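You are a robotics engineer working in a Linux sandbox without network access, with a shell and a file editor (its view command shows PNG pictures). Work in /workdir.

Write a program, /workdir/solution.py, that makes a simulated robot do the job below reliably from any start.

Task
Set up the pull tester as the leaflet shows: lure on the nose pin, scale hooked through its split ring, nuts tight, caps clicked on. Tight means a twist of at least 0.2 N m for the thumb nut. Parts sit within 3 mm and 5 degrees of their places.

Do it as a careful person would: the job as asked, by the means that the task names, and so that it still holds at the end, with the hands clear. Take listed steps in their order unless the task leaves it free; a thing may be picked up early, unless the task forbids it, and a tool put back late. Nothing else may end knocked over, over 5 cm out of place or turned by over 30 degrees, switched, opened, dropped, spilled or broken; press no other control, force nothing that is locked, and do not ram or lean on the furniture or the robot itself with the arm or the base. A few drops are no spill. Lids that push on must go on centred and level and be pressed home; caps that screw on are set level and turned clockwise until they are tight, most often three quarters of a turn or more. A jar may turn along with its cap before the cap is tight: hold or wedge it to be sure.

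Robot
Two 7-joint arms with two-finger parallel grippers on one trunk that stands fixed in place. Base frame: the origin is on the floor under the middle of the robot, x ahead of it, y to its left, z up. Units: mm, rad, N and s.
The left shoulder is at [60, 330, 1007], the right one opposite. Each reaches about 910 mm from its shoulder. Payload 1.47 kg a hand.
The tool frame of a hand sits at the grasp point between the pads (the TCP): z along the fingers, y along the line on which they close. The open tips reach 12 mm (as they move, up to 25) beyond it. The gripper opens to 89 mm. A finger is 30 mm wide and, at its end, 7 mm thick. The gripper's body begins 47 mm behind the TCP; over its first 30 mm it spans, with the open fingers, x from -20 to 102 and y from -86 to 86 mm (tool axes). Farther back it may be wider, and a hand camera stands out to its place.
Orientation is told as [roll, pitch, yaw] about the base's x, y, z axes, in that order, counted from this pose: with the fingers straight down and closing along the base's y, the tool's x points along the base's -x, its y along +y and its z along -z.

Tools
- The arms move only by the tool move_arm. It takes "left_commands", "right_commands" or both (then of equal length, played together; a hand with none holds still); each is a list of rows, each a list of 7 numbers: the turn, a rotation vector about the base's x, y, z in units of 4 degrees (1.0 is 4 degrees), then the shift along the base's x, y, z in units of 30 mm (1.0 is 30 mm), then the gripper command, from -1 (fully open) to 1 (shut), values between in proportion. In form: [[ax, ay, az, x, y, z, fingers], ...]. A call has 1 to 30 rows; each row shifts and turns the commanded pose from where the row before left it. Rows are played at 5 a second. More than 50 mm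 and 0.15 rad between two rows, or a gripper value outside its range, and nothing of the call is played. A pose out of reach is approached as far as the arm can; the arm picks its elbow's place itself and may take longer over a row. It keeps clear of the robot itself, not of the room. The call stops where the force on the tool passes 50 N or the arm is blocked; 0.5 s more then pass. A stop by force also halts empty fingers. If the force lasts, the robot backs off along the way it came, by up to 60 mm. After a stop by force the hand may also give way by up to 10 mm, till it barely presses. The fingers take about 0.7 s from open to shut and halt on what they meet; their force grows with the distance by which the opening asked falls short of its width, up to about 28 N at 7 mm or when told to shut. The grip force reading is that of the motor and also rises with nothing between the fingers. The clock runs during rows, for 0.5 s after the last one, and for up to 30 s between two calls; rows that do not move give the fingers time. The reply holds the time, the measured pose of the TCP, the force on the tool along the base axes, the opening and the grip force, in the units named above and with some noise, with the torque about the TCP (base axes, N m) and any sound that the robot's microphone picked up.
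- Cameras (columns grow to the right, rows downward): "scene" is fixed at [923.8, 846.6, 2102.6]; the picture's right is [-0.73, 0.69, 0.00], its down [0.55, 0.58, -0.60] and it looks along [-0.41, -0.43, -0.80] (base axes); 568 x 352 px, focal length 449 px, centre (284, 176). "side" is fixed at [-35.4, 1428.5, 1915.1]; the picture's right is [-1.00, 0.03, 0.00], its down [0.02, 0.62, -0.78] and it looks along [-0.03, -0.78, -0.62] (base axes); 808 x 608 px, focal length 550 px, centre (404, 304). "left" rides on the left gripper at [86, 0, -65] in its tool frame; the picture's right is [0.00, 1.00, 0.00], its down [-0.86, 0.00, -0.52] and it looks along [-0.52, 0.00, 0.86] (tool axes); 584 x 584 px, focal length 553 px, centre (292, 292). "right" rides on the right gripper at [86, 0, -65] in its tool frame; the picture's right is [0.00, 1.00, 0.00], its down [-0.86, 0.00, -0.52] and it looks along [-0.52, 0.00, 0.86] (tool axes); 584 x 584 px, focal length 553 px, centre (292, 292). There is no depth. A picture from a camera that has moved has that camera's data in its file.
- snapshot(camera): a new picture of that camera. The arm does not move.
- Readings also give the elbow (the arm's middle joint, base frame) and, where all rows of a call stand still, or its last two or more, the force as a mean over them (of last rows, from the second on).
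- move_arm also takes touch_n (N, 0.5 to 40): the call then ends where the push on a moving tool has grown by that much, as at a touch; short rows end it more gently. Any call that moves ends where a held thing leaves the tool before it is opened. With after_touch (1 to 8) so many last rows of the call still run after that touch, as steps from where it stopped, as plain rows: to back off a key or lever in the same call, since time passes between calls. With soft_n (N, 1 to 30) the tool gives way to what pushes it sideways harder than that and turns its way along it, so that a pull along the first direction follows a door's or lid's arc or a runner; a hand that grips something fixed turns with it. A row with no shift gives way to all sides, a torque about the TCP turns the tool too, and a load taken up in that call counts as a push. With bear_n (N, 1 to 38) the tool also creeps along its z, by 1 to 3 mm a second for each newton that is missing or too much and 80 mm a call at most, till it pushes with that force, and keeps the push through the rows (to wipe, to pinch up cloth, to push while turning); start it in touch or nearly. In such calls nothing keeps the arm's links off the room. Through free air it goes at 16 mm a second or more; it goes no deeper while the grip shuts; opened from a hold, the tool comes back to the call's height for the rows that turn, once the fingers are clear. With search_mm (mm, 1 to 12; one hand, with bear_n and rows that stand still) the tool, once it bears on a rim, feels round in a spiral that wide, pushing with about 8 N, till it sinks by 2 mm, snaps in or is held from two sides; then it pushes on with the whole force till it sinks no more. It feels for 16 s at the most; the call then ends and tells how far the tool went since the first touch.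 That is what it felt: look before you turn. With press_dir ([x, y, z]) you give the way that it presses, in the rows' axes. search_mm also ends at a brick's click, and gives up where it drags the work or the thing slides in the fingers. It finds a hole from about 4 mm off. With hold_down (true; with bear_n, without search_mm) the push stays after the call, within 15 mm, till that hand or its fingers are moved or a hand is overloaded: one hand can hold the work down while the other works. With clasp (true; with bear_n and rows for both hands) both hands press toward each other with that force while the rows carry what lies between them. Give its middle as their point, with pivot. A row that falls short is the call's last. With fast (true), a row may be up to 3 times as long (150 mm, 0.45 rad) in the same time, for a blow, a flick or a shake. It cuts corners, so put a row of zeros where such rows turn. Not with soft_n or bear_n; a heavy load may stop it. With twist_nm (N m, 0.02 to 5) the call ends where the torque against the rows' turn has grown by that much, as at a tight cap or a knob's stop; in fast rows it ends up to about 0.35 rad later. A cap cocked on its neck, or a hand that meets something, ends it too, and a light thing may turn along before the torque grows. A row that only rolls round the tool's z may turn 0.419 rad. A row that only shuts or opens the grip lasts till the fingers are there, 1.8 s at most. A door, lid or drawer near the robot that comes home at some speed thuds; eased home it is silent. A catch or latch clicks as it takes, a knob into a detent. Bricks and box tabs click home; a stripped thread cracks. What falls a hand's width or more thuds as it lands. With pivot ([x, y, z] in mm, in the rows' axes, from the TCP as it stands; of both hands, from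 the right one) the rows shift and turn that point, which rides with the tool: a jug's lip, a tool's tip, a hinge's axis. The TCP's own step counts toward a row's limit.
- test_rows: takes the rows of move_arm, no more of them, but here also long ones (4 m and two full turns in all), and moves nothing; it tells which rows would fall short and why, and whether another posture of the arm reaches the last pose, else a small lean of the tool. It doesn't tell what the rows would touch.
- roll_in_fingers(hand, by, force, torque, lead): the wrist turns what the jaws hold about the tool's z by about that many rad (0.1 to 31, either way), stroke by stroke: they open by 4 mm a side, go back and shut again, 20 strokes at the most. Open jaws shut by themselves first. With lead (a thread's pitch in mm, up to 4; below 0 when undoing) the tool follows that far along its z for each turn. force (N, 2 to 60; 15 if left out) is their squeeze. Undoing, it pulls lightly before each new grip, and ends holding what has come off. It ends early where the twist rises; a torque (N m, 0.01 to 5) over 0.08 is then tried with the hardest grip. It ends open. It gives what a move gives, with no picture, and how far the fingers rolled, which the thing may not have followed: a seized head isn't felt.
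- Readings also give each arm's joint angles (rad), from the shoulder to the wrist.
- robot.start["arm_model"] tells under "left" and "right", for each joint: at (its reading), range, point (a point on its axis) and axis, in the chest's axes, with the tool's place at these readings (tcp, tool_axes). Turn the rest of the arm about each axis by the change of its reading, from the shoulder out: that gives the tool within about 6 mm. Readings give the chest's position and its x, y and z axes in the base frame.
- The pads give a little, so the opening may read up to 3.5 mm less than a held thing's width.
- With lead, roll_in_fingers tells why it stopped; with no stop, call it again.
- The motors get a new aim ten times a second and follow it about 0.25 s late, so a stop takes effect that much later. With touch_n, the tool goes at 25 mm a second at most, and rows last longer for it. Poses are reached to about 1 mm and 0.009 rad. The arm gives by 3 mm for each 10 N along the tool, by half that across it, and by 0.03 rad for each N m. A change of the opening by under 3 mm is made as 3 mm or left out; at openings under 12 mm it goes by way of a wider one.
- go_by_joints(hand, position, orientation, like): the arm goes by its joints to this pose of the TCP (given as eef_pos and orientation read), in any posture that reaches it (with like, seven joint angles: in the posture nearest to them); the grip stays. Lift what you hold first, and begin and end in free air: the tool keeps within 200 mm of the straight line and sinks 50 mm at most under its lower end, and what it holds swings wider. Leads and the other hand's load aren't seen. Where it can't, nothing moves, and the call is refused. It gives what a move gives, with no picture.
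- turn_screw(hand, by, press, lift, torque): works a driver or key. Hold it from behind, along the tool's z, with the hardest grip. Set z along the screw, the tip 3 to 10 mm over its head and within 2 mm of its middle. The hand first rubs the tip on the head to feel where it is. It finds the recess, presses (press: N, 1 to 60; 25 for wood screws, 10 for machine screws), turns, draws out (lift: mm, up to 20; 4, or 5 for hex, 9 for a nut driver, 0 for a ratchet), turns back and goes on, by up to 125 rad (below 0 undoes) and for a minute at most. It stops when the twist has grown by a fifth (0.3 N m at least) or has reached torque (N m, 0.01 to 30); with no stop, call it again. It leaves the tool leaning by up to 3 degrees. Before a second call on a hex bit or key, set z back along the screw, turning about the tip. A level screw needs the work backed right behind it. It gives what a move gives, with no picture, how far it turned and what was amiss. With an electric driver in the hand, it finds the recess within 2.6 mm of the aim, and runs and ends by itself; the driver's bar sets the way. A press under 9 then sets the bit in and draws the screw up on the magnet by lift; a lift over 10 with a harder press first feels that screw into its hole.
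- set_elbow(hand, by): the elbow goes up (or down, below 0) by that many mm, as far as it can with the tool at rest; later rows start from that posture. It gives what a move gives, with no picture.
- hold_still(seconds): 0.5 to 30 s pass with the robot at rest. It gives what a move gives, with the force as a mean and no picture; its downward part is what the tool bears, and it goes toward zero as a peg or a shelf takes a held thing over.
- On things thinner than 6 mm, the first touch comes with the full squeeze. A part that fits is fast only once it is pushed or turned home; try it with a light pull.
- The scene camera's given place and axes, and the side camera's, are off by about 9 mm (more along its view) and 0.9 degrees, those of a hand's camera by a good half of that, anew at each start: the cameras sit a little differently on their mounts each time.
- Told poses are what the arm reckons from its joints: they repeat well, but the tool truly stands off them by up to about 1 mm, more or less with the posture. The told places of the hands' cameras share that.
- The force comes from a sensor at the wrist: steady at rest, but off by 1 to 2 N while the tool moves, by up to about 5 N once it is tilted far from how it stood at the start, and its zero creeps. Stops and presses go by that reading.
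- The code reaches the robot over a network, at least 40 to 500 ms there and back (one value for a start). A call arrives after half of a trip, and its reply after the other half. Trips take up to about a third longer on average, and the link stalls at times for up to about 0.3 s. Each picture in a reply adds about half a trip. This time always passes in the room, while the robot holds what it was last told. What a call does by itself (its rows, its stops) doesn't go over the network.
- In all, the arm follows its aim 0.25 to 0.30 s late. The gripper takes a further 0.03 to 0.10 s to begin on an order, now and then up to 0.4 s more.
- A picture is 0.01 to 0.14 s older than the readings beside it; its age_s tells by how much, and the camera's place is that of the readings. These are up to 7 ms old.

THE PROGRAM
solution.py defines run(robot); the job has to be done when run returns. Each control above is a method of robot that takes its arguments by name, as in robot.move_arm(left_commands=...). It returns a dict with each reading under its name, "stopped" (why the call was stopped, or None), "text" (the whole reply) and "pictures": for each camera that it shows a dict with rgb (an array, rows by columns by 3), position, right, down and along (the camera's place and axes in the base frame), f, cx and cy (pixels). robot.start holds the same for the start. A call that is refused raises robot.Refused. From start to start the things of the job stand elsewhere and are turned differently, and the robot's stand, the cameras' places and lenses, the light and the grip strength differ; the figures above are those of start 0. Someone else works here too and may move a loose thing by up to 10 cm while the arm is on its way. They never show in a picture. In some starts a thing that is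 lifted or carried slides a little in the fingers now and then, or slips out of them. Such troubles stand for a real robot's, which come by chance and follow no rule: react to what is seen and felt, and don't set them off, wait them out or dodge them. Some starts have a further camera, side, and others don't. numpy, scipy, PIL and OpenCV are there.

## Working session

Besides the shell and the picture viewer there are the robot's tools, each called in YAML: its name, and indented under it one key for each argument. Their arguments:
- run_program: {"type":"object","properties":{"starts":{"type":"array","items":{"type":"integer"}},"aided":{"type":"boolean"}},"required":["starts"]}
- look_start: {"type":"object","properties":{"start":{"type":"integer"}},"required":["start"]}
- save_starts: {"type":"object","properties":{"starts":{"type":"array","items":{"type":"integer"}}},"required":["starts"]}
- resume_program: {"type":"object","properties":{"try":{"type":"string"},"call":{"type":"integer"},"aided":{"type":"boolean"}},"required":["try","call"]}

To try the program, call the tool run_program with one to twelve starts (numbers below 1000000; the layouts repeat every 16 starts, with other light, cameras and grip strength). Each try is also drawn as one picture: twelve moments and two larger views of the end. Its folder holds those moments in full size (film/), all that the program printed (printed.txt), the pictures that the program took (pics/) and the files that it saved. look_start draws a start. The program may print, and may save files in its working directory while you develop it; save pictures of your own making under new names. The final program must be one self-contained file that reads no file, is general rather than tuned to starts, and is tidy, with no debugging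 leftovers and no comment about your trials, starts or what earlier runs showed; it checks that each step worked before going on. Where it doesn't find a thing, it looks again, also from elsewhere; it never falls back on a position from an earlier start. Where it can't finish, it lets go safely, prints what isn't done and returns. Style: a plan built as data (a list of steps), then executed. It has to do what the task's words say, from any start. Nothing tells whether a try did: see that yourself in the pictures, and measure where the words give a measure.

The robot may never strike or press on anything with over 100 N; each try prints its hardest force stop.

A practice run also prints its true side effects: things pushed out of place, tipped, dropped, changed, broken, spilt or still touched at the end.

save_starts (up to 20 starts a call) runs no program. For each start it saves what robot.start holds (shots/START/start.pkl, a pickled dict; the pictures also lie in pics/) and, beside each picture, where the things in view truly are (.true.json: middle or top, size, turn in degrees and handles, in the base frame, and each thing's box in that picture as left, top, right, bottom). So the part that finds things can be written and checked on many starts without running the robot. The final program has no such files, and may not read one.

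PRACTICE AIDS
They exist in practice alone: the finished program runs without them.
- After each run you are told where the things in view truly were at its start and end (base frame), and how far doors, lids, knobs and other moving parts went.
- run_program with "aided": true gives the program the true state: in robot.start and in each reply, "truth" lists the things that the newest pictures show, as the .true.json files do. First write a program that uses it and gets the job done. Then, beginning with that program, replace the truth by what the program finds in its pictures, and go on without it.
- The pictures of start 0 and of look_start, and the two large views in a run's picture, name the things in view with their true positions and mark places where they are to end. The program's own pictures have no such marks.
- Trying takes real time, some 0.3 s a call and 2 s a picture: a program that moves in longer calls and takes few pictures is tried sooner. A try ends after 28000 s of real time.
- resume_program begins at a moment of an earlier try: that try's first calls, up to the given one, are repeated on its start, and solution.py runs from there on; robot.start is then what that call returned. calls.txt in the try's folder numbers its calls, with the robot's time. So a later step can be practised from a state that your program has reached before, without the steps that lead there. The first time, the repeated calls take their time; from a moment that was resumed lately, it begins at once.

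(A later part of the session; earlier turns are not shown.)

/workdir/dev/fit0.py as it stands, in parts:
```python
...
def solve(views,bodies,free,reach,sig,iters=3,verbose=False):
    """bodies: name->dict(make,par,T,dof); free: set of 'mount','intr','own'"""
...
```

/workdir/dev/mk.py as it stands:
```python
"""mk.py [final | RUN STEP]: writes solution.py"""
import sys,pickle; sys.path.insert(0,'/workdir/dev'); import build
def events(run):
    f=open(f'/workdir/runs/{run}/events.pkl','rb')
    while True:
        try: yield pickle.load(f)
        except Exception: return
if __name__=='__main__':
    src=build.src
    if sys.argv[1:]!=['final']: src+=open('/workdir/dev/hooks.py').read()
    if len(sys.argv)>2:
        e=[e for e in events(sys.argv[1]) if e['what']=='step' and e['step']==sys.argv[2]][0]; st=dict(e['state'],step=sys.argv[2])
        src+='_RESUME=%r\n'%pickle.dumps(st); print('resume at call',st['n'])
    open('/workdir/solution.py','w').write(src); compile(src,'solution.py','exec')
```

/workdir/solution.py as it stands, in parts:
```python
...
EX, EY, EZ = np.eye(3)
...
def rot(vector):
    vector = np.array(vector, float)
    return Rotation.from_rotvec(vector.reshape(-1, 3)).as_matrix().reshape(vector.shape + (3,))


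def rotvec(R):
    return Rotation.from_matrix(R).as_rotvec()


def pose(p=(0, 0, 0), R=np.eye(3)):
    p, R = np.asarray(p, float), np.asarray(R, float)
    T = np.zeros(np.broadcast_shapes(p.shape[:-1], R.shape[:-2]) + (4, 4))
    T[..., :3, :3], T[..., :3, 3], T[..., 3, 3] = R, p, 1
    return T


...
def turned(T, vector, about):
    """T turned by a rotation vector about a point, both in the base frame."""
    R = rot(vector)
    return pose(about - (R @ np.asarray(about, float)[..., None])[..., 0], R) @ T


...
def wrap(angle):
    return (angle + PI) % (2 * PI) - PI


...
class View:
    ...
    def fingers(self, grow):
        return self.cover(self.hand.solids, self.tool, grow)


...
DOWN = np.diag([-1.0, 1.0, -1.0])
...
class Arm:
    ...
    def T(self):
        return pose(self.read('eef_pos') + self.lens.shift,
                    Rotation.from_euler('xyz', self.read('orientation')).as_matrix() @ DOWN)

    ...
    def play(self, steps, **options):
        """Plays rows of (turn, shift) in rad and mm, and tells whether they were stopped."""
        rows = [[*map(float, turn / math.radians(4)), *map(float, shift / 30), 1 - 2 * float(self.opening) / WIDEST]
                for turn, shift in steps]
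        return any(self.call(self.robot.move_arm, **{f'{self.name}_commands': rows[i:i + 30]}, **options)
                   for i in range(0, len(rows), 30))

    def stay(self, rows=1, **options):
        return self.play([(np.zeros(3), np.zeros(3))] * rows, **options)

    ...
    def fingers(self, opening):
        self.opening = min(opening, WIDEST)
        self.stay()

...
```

```bash
cd /workdir; cut -c1-200 runs/011_start13/mylog.txt | head -150 | tail -n +9 | grep -v 'bed moved \[ *-\?0\.[0-9]* *-\?0\.' 
```

```text
54 106s 54c found thumb nut [556. 259. 758.] tilt 0 1.3/0.63
54 106s 54c found thumb nut [519. -52. 750.] tilt 119 1.4/0.48
54 106s 54c found peg cap [ 794. -396.  746.] tilt 0 1.5/0.70
54 106s 54c found pivot cap [ 514. -173.  748.] tilt 21 1.8/0.59
54 106s 54c lens [array([ 4.3,  1.8,  1.1, -6.9, -9.1,  2.7, -0.2, -0.2,  0.8]), array([ -2.3,   3.1,   2.3,   8.9, -10.7,   1.6,   0.5,  -0.3,  -0.5])] bed [706.03 -58.32 763.17] missing []
54 106s 54c ===== cradle
61 144s 56c bed moved [-0.38  1.35 -0.03 -0.01] now [705.66 -56.97 763.14]
61 144s 57c refit cradle at [706.1 226.1 757.2] tilt 0.1 /0 err [ 1.1  1.1 -0.8] dyaw 0 moved 2.2
61 144s 58c refit bridge at [691.2 157.1 761.8] tilt 0.1 /0 err [ 1.2  1.1 -1.2] dyaw -0 moved 2.3
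61 144s 59c carry left w 56 lean 10>10 tip [-0.2  0.   7. ] last
66 157s 59c confirm True [-0.7 -0.8  0.1]
74 172s 61c bed moved [-0.98 -1.52 -0.05 -0.27] now [704.67 -58.49 763.09]
74 172s 61c load slid [0.  1.3 0.9] [-0.3 -0.2  0.1] off [ 0.3  0.2 56. ] [-0.4  0.6 -0.1]
78 180s 62c load slid [-0.   0.1 -0.1] [ 0.1 -0.1  0.1] off [ 0.2 -0.3 -0.4] [0.1 0.1 0.2]
87 194s 66c refit cradle at [704.3  48.4 771.2] tilt 0.8 /0 err [-0.7 -1.6 -0.8] dyaw -0 moved 1.3
87 194s 66c sits? off [ 0.3 -0.1 -0.1] [ 0.8  0.1 -0.6]
87 194s 66c ===== lure
94 207s 69c refit lure at [493.6  41.6 752.8] tilt 5.7 /6 err [-2.4 -1.4  0.8] dyaw 0 BAD moved 2.8
94 207s 70c refit thumb nut at [514.7 -53.3 750.3] tilt 30.4 /47 err [-2.3 -2.3 -0.7] dyaw 0 BAD moved 4.8
94 207s 70c carry left w 27.6 lean 6>0 tip [ 0. 23. -2.] last
99 221s 71c confirm True [ 1.   0.4 -0.5]
107 238s 72c bed moved [-1.64  0.95 -0.25 -0.51] now [703.21 -57.61 762.59]
107 238s 72c load slid [0.8 1.5 1.7] [ 2.7 -1.  -0.3] off [-0.7 -1.8 16.5] [ 1.1 -2.3  0.6]
111 244s 73c load slid [ 0.2  0.  -1. ] [-2.7  0.4 -0.1] off [1.  0.2 1. ] [-0.3  2.6  0.2]
120 259s 77c refit lure at [703.9  47.  783. ] tilt 1.7 /0 err [-1.1 -1.  -2. ] dyaw 0 BAD moved 1.4
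120 259s 77c sits? off [ 0.2  0.5 -0.4] [-0.1 -1.7  0.3]
120 259s 77c ===== bridge
126 271s 79c bed moved [ 1.73 -0.3   0.05  0.61] now [705.23 -58.08 762.39]
126 271s 80c refit bridge at [688.9 154.1 763.1] tilt 0.0 /0 err [-1.1 -1.9  0.1] dyaw -0 moved 4.0
126 271s 82c carry left w 21.8 lean 10>10 tip [-0.   0.  22.1] last
130 280s 82c confirm True [ 1.8  0.4 -0.3]
138 295s 84c load slid [-1.4  1.3  4.9] [ 0.1 -1.8 -0. ] off [-1.2 -1.1 41.2] [ 0.  -1.7  0.8]
142 302s 85c load slid [-0.1  0.   0.1] [-0.1  0.1 -0. ] off [-0.2  0.2 -0.6] [-0.   0.1  0.3]
151 317s 89c refit bridge at [705.1  48.6 788.5] tilt 0.4 /0 err [ 0.1 -1.4 -0.5] dyaw 0 moved 1.5
151 317s 89c sits? off [-0.2  0.2  0.3] [-0.4 -0.1  0.4]
151 317s 89c ===== far nut
157 329s 92c refit thumb nut at [517.6 -52.2 748.9] tilt 15.5 /47 err [ 0.6 -1.2 -2.1] dyaw 0 BAD moved 3.0
157 329s 94c refit post at [574.9 -61.7 779.1] tilt 0.1 /0 err [-0.1 -1.7 -0.9] dyaw -4 BAD moved 1.4
157 329s 94c refit pivot cap at [ 513.1 -171.7  747.1] tilt 0.0 /90 err [ 2.1  0.3 -1.9] dyaw 0 BAD moved 1.9
157 329s 96c carry left w 25.5 lean -5>-20 tip [-10.3   0.    9.7] last
161 341s 96c confirm True [-0.2  0.1 -0.8]
169 358s 98c load slid [-1.6  0.3  3.7] [-0.3 -2.1  0.1] off [ 2.7  1.1 17.7] [-0.4  2.3  0. ]
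172 380s 98c   > the left tool went since the first touch: [-11.2, -10.4, -11.8] / stopped in row 3 (left hand): it sank and bears again, or is held from two sides; the commanded pose is now the measu
174 381s 98c load slid [0.8 0.1 2.2] [-0.  -7.1  0. ] off [-10.5 -10.6  -4.7] [-0.7  7.1  0. ]
176 383s 99c bed moved [-0.57 -1.16 -0.08 -0.13] now [704.15 -60.18 762.9 ]
176 383s 99c load slid [-3.6  0.4  2.9] [ 0.3 -6.1 -0. ] off [-6.1 -8.1 16.2] [-0.4 13.2  0. ]
178 386s 99c load slid [-0.2 -0.1  0.3] [ 0.1  0.3 -0. ] off [-1.4  0.9 16.5] [ 0.2 -0.4 -0. ]
182 392s 100c load slid [-0.3 -0.   0.5] [ 0.1 -1.6 -0. ] off [-0.2  0.8  5.8] [ 0.1  1.8 -0. ]
191 408s 103c refit thumb nut at [722.4  42.7 811.8] tilt 23.7 /23 err [-1.6 -1.3 -0.2] dyaw 0 moved 15.6
191 408s 103c sits? off [-13.9  -3.5   3.5] [-20.5 -11.8  -0. ]
191 408s 105c carry left w 25.5 lean -14>10 tip [0.5 0.  6.1] last
196 419s 106c confirm True [-0.1  1.1  0.4]
200 428s 106c REFUSED go_by_joints it found no way there; nothing moved
200 428s 106c SETBACK a move was refused (it found no way there; nothing moved)
205 437s 108c bed moved [ 1.1   1.35 -0.04  0.29] now [704.87 -59.69 763.07]
205 437s 108c load slid [-0.8  1.   2.4] [-1.1  1.9 -0.2] off [-13.   -3.3  21.9] [-1.3 21.7 -0. ]
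215 455s 110c bed moved [-1.2  -0.3  -0.01 -0.36] now [703.67 -60.   763.06]
215 455s 111c refit thumb nut at [722.3  41.1 808.6] tilt 0.0 /0 err [-1.7 -0.9 -0.4] dyaw 0 moved 1.9
215 455s 111c sits? off [-13.2  -6.    0.5] [-0. -0. -0.]
215 455s 113c carry left w 25.5 lean 10>10 tip [-0.5  0.   6.1] last
219 465s 113c confirm True [ 1.3 -0.2 -0.6]
227 480s 115c bed moved [ 0.8   1.54 -0.2   0.05] now [704.47 -58.47 762.86]
227 480s 115c load slid [0.7 1.2 0.9] [-0.1  0.  -0. ] off [ 0.1 -3.1 19.4] [0.1 0.3 0. ]
231 485s 115c load slid [-0.2 -0.   0.2] [ 0.  -0.4  0. ] off [-0.1 -0.2  5.4] [-0.2 -0.6  0. ]
240 499s 118c refit thumb nut at [737.2  48.1 815.6] tilt 0.9 /0 err [ 0.2 -1.9  0.6] dyaw 0 moved 2.8
240 499s 118c sits? off [-0.1 -0.1  7.3] [-0.6  0.7 -0. ]
240 499s 119c strokes left lean 20 span 105 tip [-10.3   0.    9.7]
586 1122s 121c SETBACK the far nut does not get tight
595 1135s 123c bed moved [ 2.41  0.26  0.17 -0.5 ] now [707.71 -58.53 763.46]
595 1135s 124c refit thumb nut at [740.5  48.1 812.3] tilt 179.0 /0 err [ 1.5 -0.9  3.3] dyaw 0 BAD moved 7.8
595 1135s 124c sits? off [-0.1 -0.1  0.1] [ -98.  -149.8   -0. ]
595 1135s 130c carry left w 25.5 lean -30>60 tip [ 9.4  0.  12.6] via [580.   9. 762.] tilt 90
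603 1158s 131c   > stopped in row 7 (left hand): the held thing left the tool; the commanded pose is now the measured one
603 1158s 131c SETBACK the thumb nut slipped out of the fingers
605 1162s 131c FAILED far nut dev: too many setbacks
605 1162s 131c ===== near nut
612 1170s 133c bed moved [-2.45  0.6   0.08  0.62] now [705.26 -57.92 763.54]
612 1170s 134c refit thumb nut at [735.7  49.4 812.1] tilt 178.5 /0 err [ 1.7 -0.6  3.1] dyaw 0 BAD moved 57.9
618 1181s 137c refit thumb nut at [735.1  49.5 812.3] tilt 178.9 /0 err [ 1.1 -0.5  3.3] dyaw 0 BAD moved 0.7
618 1181s 142c carry left w 25.5 lean -30>60 tip [-4.2  0.  11.7] via [580.   9. 762.] tilt 90
622 1193s 143c confirm True [-0.7  0.2 -0.4]
626 1203s 143c   > stopped in row 7 (left hand): the held thing left the tool; the commanded pose is now the measured one
626 1203s 143c SETBACK the thumb nut slipped out of the fingers
635 1216s 145c bed moved [-2.23  0.35 -0.12  0.49] now [702.37 -57.4  763.45]
635 1216s 146c refit thumb nut at [728.   51.2 808.9] tilt 4.5 /0 err [ 1.  -0.8 -0.1] dyaw 0 BAD moved 102.4
641 1226s 148c bed moved [-2.18  0.55  0.09  0.83] now [700.17 -56.9  763.54]
641 1226s 149c refit thumb nut at [728.1  51.2 808.5] tilt 0.9 /0 err [ 1.1 -0.8 -0.5] dyaw 0 moved 0.4
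641 1226s 151c carry left w 25.5 lean 9>10 tip [-0.5  0.   6.1] last
645 1235s 152c confirm True [-1.  -0.4  0.2]
649 1244s 152c   > stopped in row 7 (left hand): the held thing left the tool; the commanded pose is now the measured one
649 1244s 152c SETBACK the thumb nut slipped out of the fingers
658 1257s 154c bed moved [-2.6  -0.5   0.24  0.35] now [697.6  -57.49 763.77]
658 1257s 155c refit thumb nut at [722.3  51.1 809.6] tilt 7.3 /0 err [ 1.3 -1.9  0.6] dyaw 0 BAD moved 51.6
664 1266s 157c bed moved [-2.    0.21  0.08  0.81] now [695.59 -57.37 763.86]
664 1266s 158c refit thumb nut at [721.2  51.2 808.6] tilt 1.1 /0 err [ 0.2 -1.8 -0.4] dyaw 0 moved 1.3
664 1266s 160c carry left w 25.5 lean -11>-10 tip [-5.4  0.   7. ] last
668 1278s 161c confirm True [ 0.2  1.7 -0.4]
672 1287s 161c   > stopped in row 7 (left hand): the held thing left the tool; the commanded pose is now the measured one
672 1287s 161c SETBACK the thumb nut slipped out of the fingers
674 1291s 161c FAILED near nut dev: too many setbacks
674 1291s 161c ===== lever
682 1302s 164c bed moved [-0.18  1.55 -0.02  0.71] now [695.33 -55.83 763.84]
682 1302s 164c refit lever at [ 626.  -325.3  769.9] tilt 0.1 /0 err [ 1.  -1.3 -1.1] dyaw -0 moved 0.4
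682 1302s 165c refit scale at [ 656.  -448.1  749. ] tilt 20.4 /21 err [ 2.  -2.1 -2. ] dyaw 0 BAD moved 1.6
682 1302s 166c refit guard at [ 571.3 -206.6  779.3] tilt 0.1 /0 err [ 1.3 -0.6 -1.7] dyaw -0 BAD moved 0.9
682 1302s 168c carry right w 19.7 lean 10>10 tip [5.3 0.  5.3] last
688 1320s 169c confirm True [-0.9  0.3 -0.2]
696 1339s 170c bed moved [-1.1  -0.21 -0.05 -0.18] now [694.24 -56.12 763.79]
696 1339s 170c load slid [ 0.9  0.1 -1. ] [ 0.  -0.3 -0.2] off [ 2.1  0.6 30.1] [0.  0.2 0.1]
699 1362s 170c   > the right tool went since the first touch: [-1.5, 0.7, -0.3]
701 1363s 171c bed moved [-1.32  0.11 -0.09 -0.25] now [692.92 -56.1  763.7 ]
701 1363s 171c load slid [ 0.6  0.  -1.6] [ 0.  -1.1  0.3] off [1.8 0.6 1. ] [-0.4  0.9  0. ]
710 1378s 174c refit lever at [ 674.  -186.2  785.8] tilt 5.5 /5 err [ 1.  -1.2 -1.2] dyaw 0 moved 1.7
710 1378s 177c refit post at [ 600.8 -168.6  778.6] tilt 0.1 /0 err [ 0.8 -1.6 -1.4] dyaw -1 BAD moved 0.6
710 1378s 177c sits? off [0.1 1.2 2.1] [-4.2 -3.6 -1.6]
710 1378s 177c carry right w 19.7 lean 14>10 tip [5.3 0.  5.3] last
722 1406s 179c load slid [ 0.9  0.4 -0.8] [ 0.6  0.  -0.5] off [ 0.6 -0.9 31.2] [ 0.4 -0.1  0.6]
726 1413s 180c load slid [ 0.1  0.  -0.9] [ 0.4 -0.9 -0.1] off [ 0.4 -0.2  1.5] [0.5 1.1 0.2]
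735 1427s 183c refit lever at [ 674.7 -188.6  783.8] tilt 0.5 /0 err [ 1.7 -1.6 -1.2] dyaw -0 BAD moved 2.2
735 1427s 183c sits? off [-0.3 -0.1 -0.6] [-0.3  0.3 -0.4]
735 1427s 183c ===== pivot cap
742 1438s 185c refit pivot cap at [ 513.  -172.4  747.1] tilt 0.0 /90 err [ 2.  -0.4 -1.9] dyaw 0 BAD moved 0.8
742 1438s 186c carry right w 19 lean -10>-10 tip [10.   0.   7.8] last
747 1450s 187c confirm True [-0.  -0.1  1.2]
755 1468s 188c load slid [ 2.1  0.1 -0.9] [ 0.3 -0.7 -0. ] off [-1.  -0.7 19. ] [-0.6 -1.  -0. ]
```

```bash
cd /workdir; awk '$1>=304 && $1<=356' runs/011_start0/mycalls.txt | awk '$5=="n3"||$1<310||$1>348' | cut -c1-130; grep twist runs/011_start11/mycalls.txt | sed -n '17,24p' | cut -c1-170; cat runs/011_start0/printed.txt | head; tail -3 runs/011_start0/calls.txt
```

```text
304 605.1 mo l n14 {'twist_nm': 0.12} [783.9, 100.0, 834.5] [0.0, 0.529, 3.126] F[0.5, 0.1, 1.3] M[0.06, 0.08, -0.09] w24.9 15.3 s
305 606.4 mo l n3  [783.9, 100.0, 834.5] [0.001, 0.529, 3.129] F[-1.8, 1.1, 1.3] M[0.1, 0.14, -0.02] w24.9 15.4 
306 608.0 mo l n1  [784.0, 99.9, 834.6] [0.001, 0.529, 3.129] F[-0.1, -0.4, 1.2] M[0.08, 0.09, -0.01] w34.3 0.0 
307 609.6 mo l n4  [784.8, 99.2, 834.8] [-0.002, 0.518, -2.616] F[-0.1, 0.0, 1.2] M[-0.02, 0.08, -0.05] w34.3 0.2 
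308 610.9 mo l n3  [784.7, 99.0, 834.9] [-0.002, 0.518, -2.62] F[0.0, -0.2, 0.9] M[0.01, 0.07, -0.03] w34.3 0.0 
309 612.0 mo l n1  [784.7, 98.9, 834.9] [-0.002, 0.518, -2.618] F[0.2, 0.0, 0.8] M[-0.03, 0.08, -0.02] w25.3 27.8 
311 614.3 mo l n3  [784.7, 98.9, 834.9] [-0.004, 0.518, -2.625] F[0.6, -0.5, 0.6] M[0.02, 0.05, 0.05] w25.3 27.7 
313 616.5 mo l n3  [784.7, 99.0, 834.8] [0.002, 0.52, -2.634] F[-2.1, 1.3, 1.1] M[-0.03, 0.11, 0.02] w25.3 27.9 
315 618.8 mo l n3  [784.7, 99.0, 834.9] [0.002, 0.518, -2.641] F[-3.2, 2.0, 1.4] M[-0.13, 0.08, 0.07] w25.3 28.0 
317 621.0 mo l n3  [784.8, 99.1, 834.9] [0.002, 0.517, -2.653] F[-2.6, 2.0, 1.4] M[-0.02, 0.06, 0.06] w25.3 27.6 
319 623.2 mo l n3  [784.7, 99.0, 834.8] [0.002, 0.52, -2.66] F[-3.0, 2.1, 1.6] M[-0.09, 0.05, 0.07] w25.3 28.3 
321 625.5 mo l n3  [784.7, 99.1, 834.8] [0.004, 0.52, -2.674] F[-0.8, 0.7, 1.2] M[-0.05, 0.06, 0.08] w25.3 27.6 
323 627.7 mo l n3  [784.8, 99.1, 834.8] [0.004, 0.518, -2.679] F[-2.2, 1.9, 1.1] M[-0.13, 0.12, 0.05] w25.3 27.2 
325 629.9 mo l n3  [784.8, 99.1, 834.8] [0.003, 0.517, -2.691] F[-2.5, 1.6, 1.3] M[-0.08, 0.13, 0.09] w25.3 27.9 
327 632.2 mo l n3  [784.7, 99.1, 834.8] [0.005, 0.524, -2.698] F[-2.8, 1.7, 1.4] M[-0.17, 0.12, 0.11] w25.3 27.6 
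329 634.4 mo l n3  [784.8, 99.1, 834.8] [0.005, 0.522, -2.714] F[-2.7, 1.7, 1.5] M[-0.15, 0.11, 0.1] w25.3 28.2 
331 636.6 mo l n3  [784.8, 99.1, 834.8] [0.005, 0.522, -2.719] F[0.0, -0.1, 1.1] M[-0.13, 0.08, 0.12] w25.3 27.9 
333 638.9 mo l n3  [784.8, 99.2, 834.8] [0.005, 0.52, -2.731] F[-2.8, 1.5, 1.4] M[0.04, 0.13, 0.11] w25.3 27.8 
335 641.1 mo l n3  [784.7, 99.1, 834.8] [0.005, 0.525, -2.74] F[-1.3, 0.7, 0.9] M[-0.2, 0.07, 0.18] w25.3 27.7 
337 643.4 mo l n3  [784.8, 99.1, 834.8] [0.004, 0.523, -2.749] F[-1.1, 0.6, 1.3] M[-0.04, 0.13, 0.21] w25.3 28.2 
339 645.6 mo l n3  [784.9, 99.1, 834.8] [0.003, 0.522, -2.763] F[-3.1, 1.5, 1.5] M[-0.07, 0.1, 0.16] w25.3 28.1 
341 647.8 mo l n3  [784.9, 99.2, 834.8] [0.005, 0.522, -2.768] F[0.7, -0.5, 0.9] M[0.15, 0.08, 0.07] w25.3 27.8 
343 650.1 mo l n3  [784.9, 99.2, 834.8] [0.004, 0.52, -2.78] F[-1.3, 1.2, 1.0] M[-0.02, 0.17, 0.12] w25.3 27.9 
345 652.3 mo l n3  [784.9, 99.2, 834.8] [0.004, 0.52, -2.787] F[0.2, 0.2, 0.9] M[-0.13, 0.13, 0.13] w25.3 27.6 
347 654.5 mo l n3  [785.0, 99.2, 834.8] [0.003, 0.518, -2.8] F[-2.0, 1.2, 0.9] M[-0.08, 0.13, 0.13] w25.3 27.9 
349 656.7 mo l n3  [785.0, 99.3, 834.8] [0.005, 0.52, -2.806] F[1.1, -0.8, 0.8] M[0.18, 0.09, 0.16] w25.3 28.0 
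350 657.9 mo l n1  [784.9, 99.4, 834.8] [0.005, 0.52, -2.815] F[0.1, -0.1, 0.8] M[0.03, 0.07, -0.03] w34.3 0.1 
351 659.0 mo l n2  [785.0, 97.2, 835.0] [-0.003, 0.527, -2.62] F[0.2, -0.1, 1.4] M[-0.03, 0.1, -0.03] w34.3 0.0 
352 660.1 mo l n1  [784.5, 98.3, 834.5] [-0.007, 0.527, -2.621] F[0.3, 0.4, 0.7] M[0.05, 0.15, -0.03] w25.3 16.4 
353 661.3 mo l n14 {'twist_nm': 0.12} [786.7, 99.8, 834.5] [0.005, 0.53, -2.784] F[1.2, -0.2, 0.6] M[0.04, 0.08, 0.08] w25.3 16.1 
354 662.7 mo l n3  [786.7, 99.8, 834.5] [0.005, 0.53, -2.784] F[3.1, -1.4, 0.8] M[0.11, 0.07, 0.08] w25.3 15.5 
355 663.8 mo l n1  [785.3, 99.8, 834.5] [0.011, 0.522, -2.78] F[-0.1, 0.0, 1.0] M[-0.01, 0.07, -0.04] w34.3 0.1 
356 664.9 mo l n2  [784.9, 98.1, 834.1] [0.002, 0.524, -2.616] F[0.3, 0.2, 0.9] M[-0.03, 0.09, -0.05] w34.3 0.0 
316 614.7 mo l n20 {'twist_nm': 0.12} [734.5, 150.5, 832.9] [-0.002, 0.349, 3.1] F[-0.4, -1.0, -0.9] M[0.05, -0.04, 0.09] w25.2 12.1 stopped in row 10 (left hand): the to
365 668.3 mo l n20 {'twist_nm': 0.12} [735.4, 148.2, 832.7] [-0.004, 0.351, -2.112] F[-1.1, 1.2, 0.0] M[0.0, 0.0, 0.0] w25.6 14.5 stopped in row 2 (left hand): the torque
414 720.2 mo l n20 {'twist_nm': 0.12} [735.5, 147.8, 833.8] [0.001, 0.349, -2.105] F[-1.4, 1.1, 0.2] M[0.08, -0.02, 0.06] w24.8 9.9 stopped in row 2 (left hand): the torq
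463 774.4 mo l n20 {'twist_nm': 0.12} [733.7, 149.4, 833.3] [-0.002, 0.351, -2.829] F[-0.5, 0.1, -0.2] M[0.02, 0.02, 0.01] w24.8 10.8 stopped in row 7 (left hand): the to
512 829.2 mo l n20 {'twist_nm': 0.12} [734.1, 149.6, 833.1] [0.002, 0.356, -2.92] F[-1.0, 0.0, -0.6] M[0.04, -0.02, 0.06] w25.2 12.6 stopped in row 8 (left hand): the tor
561 884.3 mo l n20 {'twist_nm': 0.12} [734.5, 149.8, 833.2] [0.0, 0.357, -2.967] F[-0.4, 0.2, -0.7] M[-0.02, 0.05, 0.04] w25.2 13.4 stopped in row 9 (left hand): the torq
610 937.8 mo l n20 {'twist_nm': 0.12} [734.5, 148.1, 833.3] [0.002, 0.354, -2.363] F[-0.4, 0.0, -0.3] M[0.03, 0.03, 0.05] w25.6 13.3 stopped in row 4 (left hand): the tor
673 1012.4 mo l n20 {'twist_nm': 0.12} [733.4, 149.7, 833.2] [0.002, 0.351, -2.957] F[-0.2, -1.5, -0.5] M[0.02, 0.0, 0.06] w25.2 11.5 stopped in row 9 (left hand): the to
cradle: the cradle is no longer where it was
far nut: the far nut does not get tight
far nut: the far nut does not get tight
Stopped: dev: time.
Not done: lever, pivot cap, scale, peg cap, left post, right post, guard
2528 3180.5 s move_arm
2529 3183.5 s go_by_joints
2530 3184.4 s move_arm
```

```bash
cd /workdir; for r in runs/011_*; do echo $r $(stat -c '%y' $r/solution.py $r/mylog.txt | cut -c12-19); done; grep -n "roll_in\|roll" runs/00[5-9]*/calls.txt | head; ls runs; grep -h "" runs/009*/printed.txt | cut -c1-260 | grep -i -n "roll\|twist\|torque" | head -20
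```

```text
runs/011_start0 10:17:03 12:18:36
runs/011_start11 10:17:05 11:43:15
runs/011_start13 10:17:04 11:11:18
runs/011_start8 10:17:04 10:37:54
runs/008_start5/calls.txt:73:73 174.9 s roll_in_fingers
runs/008_start5/calls.txt:75:75 225.6 s roll_in_fingers
runs/008_start5/calls.txt:77:77 270.0 s roll_in_fingers
runs/008_start5/calls.txt:79:79 332.2 s roll_in_fingers
002_start1
003_start1
004_start1
005_start5
006_start5
007_start21
007_start5
007_start7
007_start8
008_start5
009_start0
009_start1
009_start10
009_start2
009_start3
009_start4
009_start6
009_start7
009_start8
009_start9
010_start0
011_start0
011_start11
011_start13
011_start8
```

```bash
cd /workdir; cat > /tmp/b.py <<'EOF'
import re,sys,numpy as np
for run in ('011_start0','011_start11','011_start13'):
    rows=[]
    for l in open(f'/workdir/runs/{run}/mycalls.txt'):
        m=re.match(r'(\d+) (\S+) mo . n3 +(\[.*?\]) (\[.*?\]) F(\[.*?\]) M(\[.*?\]) w(\S+) (\S+)',l)
        if m: rows.append((int(m[1]),eval(m[4])[2],eval(m[6])[2],float(m[7]),float(m[8])))
    seqs=[];cur=[]
    for r in rows:
        if r[4]>24: cur.append(r)
        elif cur: seqs.append(cur); cur=[]
    print(run,len(seqs))
    for s in seqs[:4]+seqs[-2:]: print(s[0][0],'w',s[0][3],s[-1][3],' '.join('%3d'%round(100*x[2]) for x in s))
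    A=[[x[2] for x in s] for s in seqs if len(s)==20]
    if A: print('mean',np.round(100*np.mean(A,0)))
EOF
python3 /tmp/b.py; sed -n 70,82p runs/008_start5/calls.txt; grep -n -i "roll\|nut" runs/008_start5/printed.txt | cut -c1-330 | tail -14
```

```text
011_start0 44
311 w 25.3 25.3   5   2   7   6   7   8   5   9  11  10  12  11  18  21  16   7  12  13  13  16
360 w 25.3 24.9 -19  -8  -7 -13  -2   4   7   4  10  -4  19  14  16   2  -1   5  12   7  13   8
409 w 25.5 24.9 -10   0  -8 -12  -7 -11  -4  -8  -7   0  -1  11   9  13  16   3  10  19  10  13
458 w 25.5 24.9   3   2   6  -5 -14  -3  -5 -10  -9 -15 -13   6   9  13   1   4  20  16   9   6
2383 w 25.5 24.9  -7   9  -1   6  -4  -2   4 -11   4 -12  -8   2  13  17  13  12  25  19  16  26
2437 w 25.5 24.9  14  -1  -6   4   3  10  -1  -3   6   5   6  -8  11   5  13   8  14  15  11  20
mean [ 2.  1.  0. -1. -2. -1. -4. -5. -4. -5. -5. -4.  0.  5.  7.  9. 12. 15.
 15. 15.]
011_start11 30
274 w 26.0 25.6   9   9  10   8   9   9   7   8   8   6   8   7   8   8   9  10   5   0   6   6
323 w 26.0 26.0  10  11  12  12  11  12  14   6  11  12  11  12   9   8  12   9  10  10   9   5
372 w 25.6 25.6  11  12  10  16  14  14  16  17  13  13  10  14  23  15  22  19  15  26  23  25
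421 w 24.8 25.2  12  15  15  15  13  27  13  12  17  19  16  25  12  25  10  23  20  25  24  19
1660 w 25.6 24.8 -12  -7  -7  -2  -7 -12 -15 -15 -16 -15 -12 -10  -5  -1   4  14  10  12  18  20
1709 w 25.6 24.8  -2  -9  -9 -10  -6 -12  -4 -14 -17 -11 -14  -8   0  -6   9  -1   6  17  22   8
mean [-0. -2. -2. -2. -3. -5. -5. -6. -6. -4. -3.  1.  4.  6. 10. 14. 14. 15.
 18. 19.]
011_start13 3
399 w 24.8 24.8   9   8  11   8   7  10   7   8   8  10   4  11  13   8  14  11  10  11  27   3
448 w 25.7 24.8   7   8  -4   8  -4   7   0 -10  -3   3   7  -1  -4  20  14  11  10  20  24   4
497 w 25.7 24.8   9  -3   5   4   7  -5  -5  -1   0  -7  -1   5  -2   2  16   8   9   8   9  15
448 w 25.7 24.8   7   8  -4   8  -4   7   0 -10  -3   3   7  -1  -4  20  14  11  10  20  24   4
497 w 25.7 24.8   9  -3   5   4   7  -5  -5  -1   0  -7  -1   5  -2   2  16   8   9   8   9  15
mean [ 8.  4.  4.  7.  3.  4.  1. -1.  2.  2.  3.  5.  2. 10. 15. 10. 10. 13.
 20.  7.]
70 128.7 s move_arm
71 132.7 s move_arm
72 134.0 s move_arm
73 174.9 s roll_in_fingers
74 175.2 s snapshot
75 225.6 s roll_in_fingers
76 226.1 s snapshot
77 270.0 s roll_in_fingers
78 270.4 s snapshot
79 332.2 s roll_in_fingers
80 332.6 s snapshot
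81 334.3 s move_arm
25:nut grip 91.8 [621.3, 347.0, 777.4] [-0.002, 0.005, -3.138] F [0.4, 0.5, -0.4] M [-0.09, 0.08, 0.0] w 25.2 28.0 left joints allow a turn about the tool's z of: [3.665, -3.665]
26:nut up 93.6 [621.1, 347.1, 900.4] [-0.002, 0.0, -3.138] F [0.3, 0.1, -0.5] M [-0.01, 0.04, -0.01] w 25.2 27.1 left joints allow a turn about the tool's z of: [3.142, -3.665]
28:nut hover 96.5 [672.9, 201.3, 848.9] [-0.002, 0.002, -3.138] F [0.3, 0.1, 0.0] M [-0.04, 0.01, 0.0] w 24.9 28.0 left joints allow a turn about the tool's z of: [3.665, -3.142]
29:nut touch 98.9 [672.6, 200.4, 835.8] [0.0, 0.002, 3.136] F [0.9, 0.2, 0.3] M [0.0, 0.1, 0.0] w 24.9 27.3 left joints allow a turn about the tool's z of: [3.665, -3.142] / stopped in row 5 (left hand): the force on the tool changed by as much as was asked; the commanded pose now lies on the row's line, as far along as the tool
39:roll 174.9 [671.9, 200.2, 827.4] [0.002, 0.0, 0.064] F [0.5, 0.4, -0.1] M [-0.06, 0.06, 0.01] w 37.5 0.1 fingers rolled: 12.497 / strokes: 5
40:roll 225.6 [672.0, 200.1, 827.5] [-0.002, -0.003, 0.124] F [0.8, 0.2, -0.2] M [-0.05, 0.12, 0.0] w 37.5 0.0 fingers rolled: 12.497 / strokes: 5
41:roll 270.0 [672.6, 200.2, 827.5] [-0.002, -0.002, 2.698] F [0.6, 0.1, -0.6] M [-0.02, 0.08, 0.0] w 38.1 0.0 fingers rolled: 6.685 / strokes: 5 / stopped: the twist at the wrist rose to the torque asked for
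42:roll 332.2 [672.8, 201.4, 827.3] [0.0, -0.002, -2.196] F [0.4, 0.4, -0.3] M [-0.06, 0.05, 0.0] w 38.1 0.1 fingers rolled: 4.433 / strokes: 8 / stopped: the twist at the wrist rose to the torque asked for
```

```bash
cd /workdir; grep -n "roll_in" -B2 -A6 runs/008_start5/solution.py | cut -c1-220 | tail -30; sed -n 28,46p runs/008_start5/printed.txt | cut -c1-260; awk '$1>=360 && $1<=372' runs/011_start0/mycalls.txt | cut -c1-130
```

```text
126-    b.save()
127-    for i in range(4):
128:        b.last=robot.roll_in_fingers(hand=h,by=12.5,lead=2,torque=0.3); say(b,h,'roll'); b.snap(h,'r%d'%i)
129-    b.save()
130-    p,Rn=b.pose(h); b.g[h]=0; b.go(h,p+[0,0,60],Rn)
nut hover 96.5 [672.9, 201.3, 848.9] [-0.002, 0.002, -3.138] F [0.3, 0.1, 0.0] M [-0.04, 0.01, 0.0] w 24.9 28.0 left joints allow a turn about the tool's z of: [3.665, -3.142]
nut touch 98.9 [672.6, 200.4, 835.8] [0.0, 0.002, 3.136] F [0.9, 0.2, 0.3] M [0.0, 0.1, 0.0] w 24.9 27.3 left joints allow a turn about the tool's z of: [3.665, -3.142] / stopped in row 5 (left hand): the force on the tool changed by as much as was asked; the 
turn 101.3 [672.3, 199.9, 835.6] [0.0, 0.0, 2.093] F [-1.4, 0.7, 3.0] M [0.02, 0.13, 0.02] w 24.9 28.3 left joints allow a turn about the tool's z of: [2.618, -4.189]
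turn 103.3 [671.8, 199.9, 835.4] [0.0, 0.002, 1.042] F [-3.2, 0.1, 3.1] M [-0.04, 0.12, 0.03] w 24.9 27.7 left joints allow a turn about the tool's z of: [1.571, -5.236]
regrip 111.0 [673.2, 200.5, 833.5] [0.002, 0.0, -3.136] F [0.0, 1.2, 0.2] M [0.04, 0.04, -0.01] w 25.5 27.9 left joints allow a turn about the tool's z of: [3.665, -3.142]
turn 113.1 [672.7, 199.3, 833.5] [0.004, 0.002, 2.094] F [-1.8, 1.5, 4.0] M [0.08, 0.17, 0.03] w 25.5 28.1 left joints allow a turn about the tool's z of: [2.618, -4.189]
turn 115.0 [671.6, 199.3, 833.2] [0.006, 0.0, 1.045] F [-3.6, 1.0, 2.8] M [0.03, 0.03, 0.03] w 25.5 27.7 left joints allow a turn about the tool's z of: [1.571, -5.236]
regrip 122.6 [672.7, 200.1, 831.6] [-0.003, -0.002, -3.133] F [0.1, 1.5, 0.5] M [0.03, 0.03, -0.01] w 25.5 27.4 left joints allow a turn about the tool's z of: [3.665, -3.142]
turn 124.5 [672.4, 199.6, 831.4] [-0.004, -0.002, 2.102] F [-2.1, 2.0, 4.2] M [0.02, 0.11, 0.03] w 25.5 27.8 left joints allow a turn about the tool's z of: [2.618, -4.189]
turn 126.4 [672.0, 199.9, 831.1] [-0.002, -0.002, 1.049] F [-3.1, 1.4, 3.2] M [-0.03, 0.17, 0.03] w 25.5 27.7 left joints allow a turn about the tool's z of: [1.571, -5.236]
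regrip 134.0 [672.7, 200.5, 828.7] [0.004, 0.002, -3.131] F [0.4, 1.5, 0.1] M [0.01, 0.04, 0.01] w 24.4 27.1 left joints allow a turn about the tool's z of: [3.665, -3.142]
roll 174.9 [671.9, 200.2, 827.4] [0.002, 0.0, 0.064] F [0.5, 0.4, -0.1] M [-0.06, 0.06, 0.01] w 37.5 0.1 fingers rolled: 12.497 / strokes: 5
roll 225.6 [672.0, 200.1, 827.5] [-0.002, -0.003, 0.124] F [0.8, 0.2, -0.2] M [-0.05, 0.12, 0.0] w 37.5 0.0 fingers rolled: 12.497 / strokes: 5
roll 270.0 [672.6, 200.2, 827.5] [-0.002, -0.002, 2.698] F [0.6, 0.1, -0.6] M [-0.02, 0.08, 0.0] w 38.1 0.0 fingers rolled: 6.685 / strokes: 5 / stopped: the twist at the wrist rose to the torque asked for
roll 332.2 [672.8, 201.4, 827.3] [0.0, -0.002, -2.196] F [0.4, 0.4, -0.3] M [-0.06, 0.05, 0.0] w 38.1 0.1 fingers rolled: 4.433 / strokes: 8 / stopped: the twist at the wrist rose to the torque asked for
360 669.6 mo l n3  [785.1, 98.7, 834.0] [-0.002, 0.524, -2.632] F[1.2, -0.4, 1.1] M[-0.06, -0.02, -0.19] w25.3 28.3 
361 670.5 mo l n1  [785.1, 98.7, 834.0] [-0.002, 0.524, -2.632] F[0.4, -0.2, 1.2] M[-0.03, -0.01, -0.12] w25.3 28.1 
362 671.8 mo l n3  [785.1, 98.7, 834.0] [-0.002, 0.524, -2.634] F[0.6, 0.0, 1.3] M[0.02, 0.09, -0.08] w25.3 28.1 
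363 672.7 mo l n1  [785.2, 98.8, 834.0] [-0.003, 0.523, -2.644] F[0.7, -0.1, 1.1] M[0.0, 0.03, -0.09] w25.3 28.1 
364 674.0 mo l n3  [785.1, 98.8, 834.0] [-0.003, 0.523, -2.644] F[0.7, -0.1, 1.0] M[0.07, 0.11, -0.07] w25.3 27.1 
365 674.9 mo l n1  [785.1, 98.7, 834.0] [-0.003, 0.524, -2.655] F[0.8, -0.4, 1.2] M[0.03, 0.14, -0.04] w25.3 28.0 
366 676.3 mo l n3  [785.1, 98.7, 834.0] [-0.003, 0.524, -2.657] F[0.1, -0.5, 1.0] M[-0.02, -0.01, -0.13] w25.3 27.8 
367 677.2 mo l n1  [785.2, 98.7, 834.0] [-0.005, 0.524, -2.665] F[-0.3, -0.1, 1.2] M[-0.02, 0.06, -0.08] w24.9 27.5 
368 678.5 mo l n3  [785.2, 98.7, 834.0] [-0.005, 0.523, -2.667] F[0.8, -0.6, 0.8] M[0.07, 0.12, -0.02] w24.9 28.3 
369 679.4 mo l n1  [785.1, 98.7, 834.0] [-0.005, 0.523, -2.674] F[0.5, -0.7, 0.6] M[0.02, 0.05, 0.03] w24.9 27.6 
370 680.7 mo l n3  [785.1, 98.7, 834.0] [-0.005, 0.523, -2.676] F[-1.7, 0.1, 1.7] M[0.02, 0.12, 0.04] w24.9 28.0 
371 681.6 mo l n1  [785.1, 98.8, 834.0] [-0.005, 0.524, -2.681] F[0.0, -0.4, 0.6] M[-0.04, 0.08, 0.06] w24.9 27.6 
372 683.0 mo l n3  [785.1, 98.8, 834.0] [-0.003, 0.524, -2.684] F[-1.3, 0.1, 1.7] M[0.03, 0.09, 0.07] w24.9 28.3 
```

```bash
cd /workdir; cat > dev/exp_nut.py <<'EOF'

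np.set_printoptions(precision=2, suppress=True, linewidth=200)
def run(robot):
    rd=dict(robot.start); arm=Arm(robot,'left',rd); arm.opening=34.5
    p1,p2,R=np.array([784.5,98.8,0]),np.array([785.9,101.5,0]),rot(-1.833*EZ)
    c=np.append(np.linalg.solve((np.eye(3)-R)[:2,:2],(p2-R@p1)[:2]),0)
    T0=pose((784.5,98.8,834.3),Rotation.from_euler('xyz',[0,0.524,-2.618]).as_matrix()@DOWN)
    def at(a): return turned(T0,-a*EZ,c)
    def ang(): return wrap(-2.618-rd['left_orientation'][2]-1)+1
    def arc(b,step,**k):
        a=ang(); n=max(1,math.ceil(abs(b-a)/step)); st=[]; T=arm.T
        for x in np.linspace(a,b,n+1)[1:]:
            U=at(x); st.append((rotvec(U[:3,:3]@T[:3,:3].T),U[:3,3]-T[:3,3])); T=U
        return arm.play(st,**k)
    def yaw():
        t=robot.snapshot(camera='left').get('truth') or []
        return [(x['yaw'],x['centre']) for x in t if x['name']=='thumb nut' and x['centre'][2]>790],[x['yaw'] for x in t if 'cradle' in x['name']]
    def say(*a): print(rd['time'],*a,'a %.2f'%ang(),'M',rd['left_ft_torque'],'F',rd['left_contact_force'],'w',rd['left_gripper_width'],(rd['stopped'] or '')[:50],flush=True)
    print(yaw())
    for k in range(2):
        arc(0,.13); arm.fingers(0); say('grip')
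        for i in range(1,13): arc(i*.1,.05); say('  turn')
        arm.fingers(34.5); say('open',yaw())
    for tq,step in((.25,.05),(.3,.1),(.4,.1),(.5,.1)):
        arc(0,.13); arm.fingers(0); arc(1.8,step,twist_nm=tq); say('twist',tq); arm.stay(4); say('  held')
        arm.fingers(34.5); say('open',yaw())
    for step in(.23,.31):
        arc(0,step,fast=True); say('fast back',step); arc(1.8,step,fast=True,touch_n=None) if 0 else arc(1.8,step,fast=True); say('fast forth',step)
EOF
python3 dev/mk.py final; cat dev/exp_nut.py >> solution.py
```

```text
(no output)
```

resume_program:
  try: "011_start0"
  call: 306
  aided: true

```text
start 0: the program ran to its end; ended at 698 s after 61 calls; force stops 0; side effects: none; picture: runs/012_start0/film.png
truly, at the start (base frame, mm): lure cradle middle [755.0, 275.0, 758.0], turned -90.0 degrees; striped pike lure middle [576.0, 291.0, 759.0], turned -139.0 degrees; clamp bridge middle [595.0, 165.0, 763.0], turned 72.0 degrees; pull lever middle [559.0, -9.0, 767.0], turned -166.0 degrees; brass spring scale middle [710.0, -352.0, 757.0], turned -85.0 degrees; grooved guard post middle [625.0, -10.0, 780.0], turned -90.0 degrees; grooved guard post middle [675.0, -161.0, 780.0], turned -85.0 degrees; amber guard middle [620.0, -155.0, 781.0], turned -90.0 degrees; thumb nut middle [663.0, 309.0, 757.0], turned -102.0 degrees; thumb nut middle [739.0, 356.0, 747.0], turned 77.0 degrees; pivot cap middle [609.0, -390.0, 748.0], turned 109.0 degrees; peg cap middle [585.0, -317.0, 758.0], turned 163.0 degrees
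truly, at the end (base frame, mm): lure cradle middle [754.0, 101.0, 772.0], turned -90.0 degrees; striped pike lure middle [755.0, 96.0, 785.0], turned -90.0 degrees; clamp bridge middle [754.0, 100.0, 789.0], turned 90.0 degrees; pull lever middle [559.0, -9.0, 767.0], turned -166.0 degrees; brass spring scale middle [710.0, -352.0, 757.0], turned -86.0 degrees; grooved guard post middle [625.0, -10.0, 780.0], turned -90.0 degrees; grooved guard post middle [675.0, -161.0, 780.0], turned -85.0 degrees; amber guard middle [620.0, -155.0, 781.0], turned -90.0 degrees; thumb nut middle [787.0, 100.0, 809.0], turned 160.0 degrees; thumb nut middle [739.0, 356.0, 747.0], turned 77.0 degrees; pull tester bed middle [755.0, -7.0, 782.0], turned -90.0 degrees; tester board middle [695.0, -30.0, 751.0], turned -90.0 degrees; pull tester leaflet middle [956.0, -13.0, 873.0], turned -87.0 degrees
.0, 809.0])], [-90.0]) a 1.21 M [0.12, 0.11, -0.03] F [0.3, -0.3, 1.0] w 34.8 
631.0 grip a 0.00 M [0.11, 0.18, -0.03] F [1.0, -1.2, 0.7] w 25.3 
632.1   turn a 0.09 M [-0.02, 0.06, 0.11] F [1.1, -1.7, 0.8] w 24.9 
633.4   turn a 0.20 M [0.01, -0.02, 0.32] F [2.7, -2.3, -2.1] w 25.3 
634.7   turn a 0.30 M [-0.15, 0.11, 0.2] F [1.6, -0.6, -2.0] w 25.5 
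635.8   turn a 0.41 M [0.1, 0.13, 0.12] F [1.4, -1.4, -4.5] w 26.0 
636.9   turn a 0.50 M [0.04, 0.03, 0.05] F [0.3, -1.4, -5.9] w 26.0 
638.4   turn a 0.60 M [0.06, 0.09, -0.07] F [-0.6, 0.1, -3.6] w 25.5 
639.5   turn a 0.70 M [0.01, 0.12, -0.05] F [-0.1, 0.0, -1.5] w 25.3 
640.6   turn a 0.79 M [-0.03, 0.05, 0.22] F [1.7, -2.0, 0.1] w 24.9 
641.9   turn a 0.90 M [-0.03, 0.06, 0.28] F [1.2, -2.1, 1.9] w 25.5 
643.0   turn a 1.00 M [-0.04, 0.03, 0.18] F [0.0, -3.0, 5.4] w 26.0 
644.2   turn a 1.10 M [0.04, 0.12, 0.1] F [0.4, -1.8, 5.5] w 26.0 
645.3   turn a 1.21 M [0.05, 0.09, 0.04] F [-1.6, -1.9, 6.2] w 25.5 
647.0 open ([(166.0, [787.0, 100.0, 809.0])], [-90.0]) a 1.21 M [0.13, 0.08, -0.01] F [0.1, -0.3, 1.2] w 34.8 
653.5 twist 0.25 a 0.20 M [0.06, 0.03, -0.28] F [-0.4, -0.1, 1.2] w 24.9 stopped in row 6 (left hand): the torque grew by t
655.0   held a 0.20 M [-0.01, 0.08, 0.01] F [-1.9, 0.6, 1.6] w 24.9 
656.1 open ([(162.0, [787.0, 100.0, 809.0])], [-90.0]) a 0.20 M [0.03, 0.07, -0.03] F [0.2, -0.1, 0.5] w 34.8 
660.3 twist 0.3 a 0.27 M [0.14, 0.05, 0.09] F [0.3, 0.1, 1.4] w 25.3 stopped in row 5 (left hand): the torque grew by t
661.9   held a 0.26 M [0.19, -0.01, 0.08] F [0.9, 0.3, 1.4] w 25.3 
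663.0 open ([(162.0, [787.0, 100.0, 809.0])], [-90.0]) a 0.26 M [0.01, 0.09, -0.04] F [0.2, 0.1, 0.7] w 34.1 
671.8 twist 0.4 a 1.80 M [0.08, -0.04, 0.1] F [-1.0, -0.3, 0.8] w 26.0 
673.3   held a 1.80 M [0.04, -0.03, 0.13] F [-0.5, 0.1, 1.0] w 26.0 
674.5 open ([(161.0, [787.0, 100.0, 809.0])], [-90.0]) a 1.81 M [0.1, 0.03, -0.01] F [0.0, -0.3, 0.5] w 34.8 
685.1 twist 0.5 a 1.79 M [0.17, 0.17, 0.13] F [-0.8, -0.9, 1.1] w 26.0 
686.6   held a 1.80 M [0.1, 0.09, 0.07] F [-0.5, -0.4, 1.1] w 26.0 
687.8 open ([(160.0, [787.0, 100.0, 809.0])], [-90.0]) a 1.80 M [0.1, 0.09, -0.05] F [0.4, 0.0, 0.9] w 34.8 
691.2 fast back 0.23 a 0.01 M [-0.01, 0.1, -0.04] F [0.1, -0.1, 1.0] w 34.8 
694.3 fast forth 0.23 a 1.79 M [0.11, 0.01, -0.01] F [-0.1, -0.3, 0.8] w 34.8 
696.3 fast back 0.31 a -0.00 M [0.04, 0.03, -0.02] F [-0.2, -0.4, 0.6] w 34.8 
698.3 fast forth 0.31 a 1.81 M [0.22, 0.01, 0.01] F [-0.2, -1.0, 0.8] w 34.8
```

```bash
cd /workdir; head -16 runs/012_start0/printed.txt | cut -c1-150; ./dev/x <<'EOF'
for run in ('011_start0','011_start11','011_start13'):
    L=[]
    for e in mk.events(run):
        if e['what']=='view':
            y=[(t['yaw'],t['centre'][2]) for t in e['truth'] if t['name']=='thumb nut' and t['centre'][2]>800 and t['centre'][2]<817]
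            if y and (not L or L[-1][1]!=y): L.append((e['n'],y))
    print(run,L[:12])
    if run[-2:]=='t0': print([t for t in e['truth'] if 'nut' in t['name']])
EOF
```

```text
([(179.0, [787.0, 100.0, 809.0])], [-90.0])
611.3 grip a 0.00 M [0.07, 0.06, 0.0] F [-1.0, 0.5, 0.9] w 25.3 
612.4   turn a 0.09 M [-0.18, 0.08, 0.23] F [-2.2, 1.9, 1.0] w 25.3 
613.7   turn a 0.20 M [0.01, 0.14, 0.24] F [-1.6, 1.4, 2.3] w 25.5 
614.9   turn a 0.30 M [0.0, 0.02, 0.19] F [1.3, 1.1, 2.1] w 26.0 
616.0   turn a 0.40 M [0.11, 0.09, 0.12] F [-1.4, 2.2, 2.7] w 26.0 
617.1   turn a 0.50 M [0.16, 0.13, 0.09] F [0.4, 2.5, 1.5] w 25.5 
618.2   turn a 0.61 M [0.21, 0.13, -0.06] F [-1.8, 3.4, 1.6] w 25.3 
619.4   turn a 0.69 M [0.08, 0.12, 0.17] F [-0.2, 3.3, 0.9] w 24.9 
620.7   turn a 0.79 M [0.21, 0.01, 0.25] F [-0.1, 2.7, 0.9] w 25.3 
622.0   turn a 0.90 M [0.02, 0.06, 0.18] F [2.0, 2.2, 0.7] w 25.5 
623.1   turn a 1.00 M [0.11, 0.11, 0.19] F [2.0, 1.8, 1.0] w 26.0 
624.2   turn a 1.10 M [0.22, 0.05, 0.1] F [0.7, 2.9, 0.5] w 26.0 
625.3   turn a 1.21 M [0.2, -0.01, 0.0] F [0.1, 1.8, -0.1] w 25.5 
626.5 open ([(168.0, [787.0, 100.0, 809.0])], [-90.0]) a 1.21 M [0.12, 0.11, -0.03] F [0.3, -0.3, 1.0] w 34.8 
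631.0 grip a 0.00 M [0.11, 0.18, -0.03] F [1.0, -1.2, 0.7] w 25.3 
011_start0 [(188, [(-168.0, 815.0)]), (945, [(163.0, 809.0)])]
[{'name': 'thumb nut', 'centre': [787.0, 100.0, 809.0], 'size': [26.0, 25.0, 14.0], 'yaw': 163.0, 'tilt': 0, 'foot_top_z': [802.0, 816.0]}, {'name': 'thumb nut', 'centre': [739.0, 356.0, 747.0], 'size': [26.0, 25.0, 14.0], 'yaw': 77.0, 'tilt': 0, 'foot_top_z': [740.0, 754.0]}]
011_start11 [(176, [(48.0, 815.0)]), (663, [(15.0, 809.0)])]
011_start13 [(174, [(89.0, 812.0)]), (188, [(90.0, 812.0)]), (212, [(82.0, 809.0)]), (231, [(44.0, 815.0)]), (592, [(19.0, 809.0)]), (609, [(20.0, 809.0)]), (632, [(22.0, 809.0)]), (655, [(23.0, 809.0)]), (679, [(24.0, 809.0)])]
```

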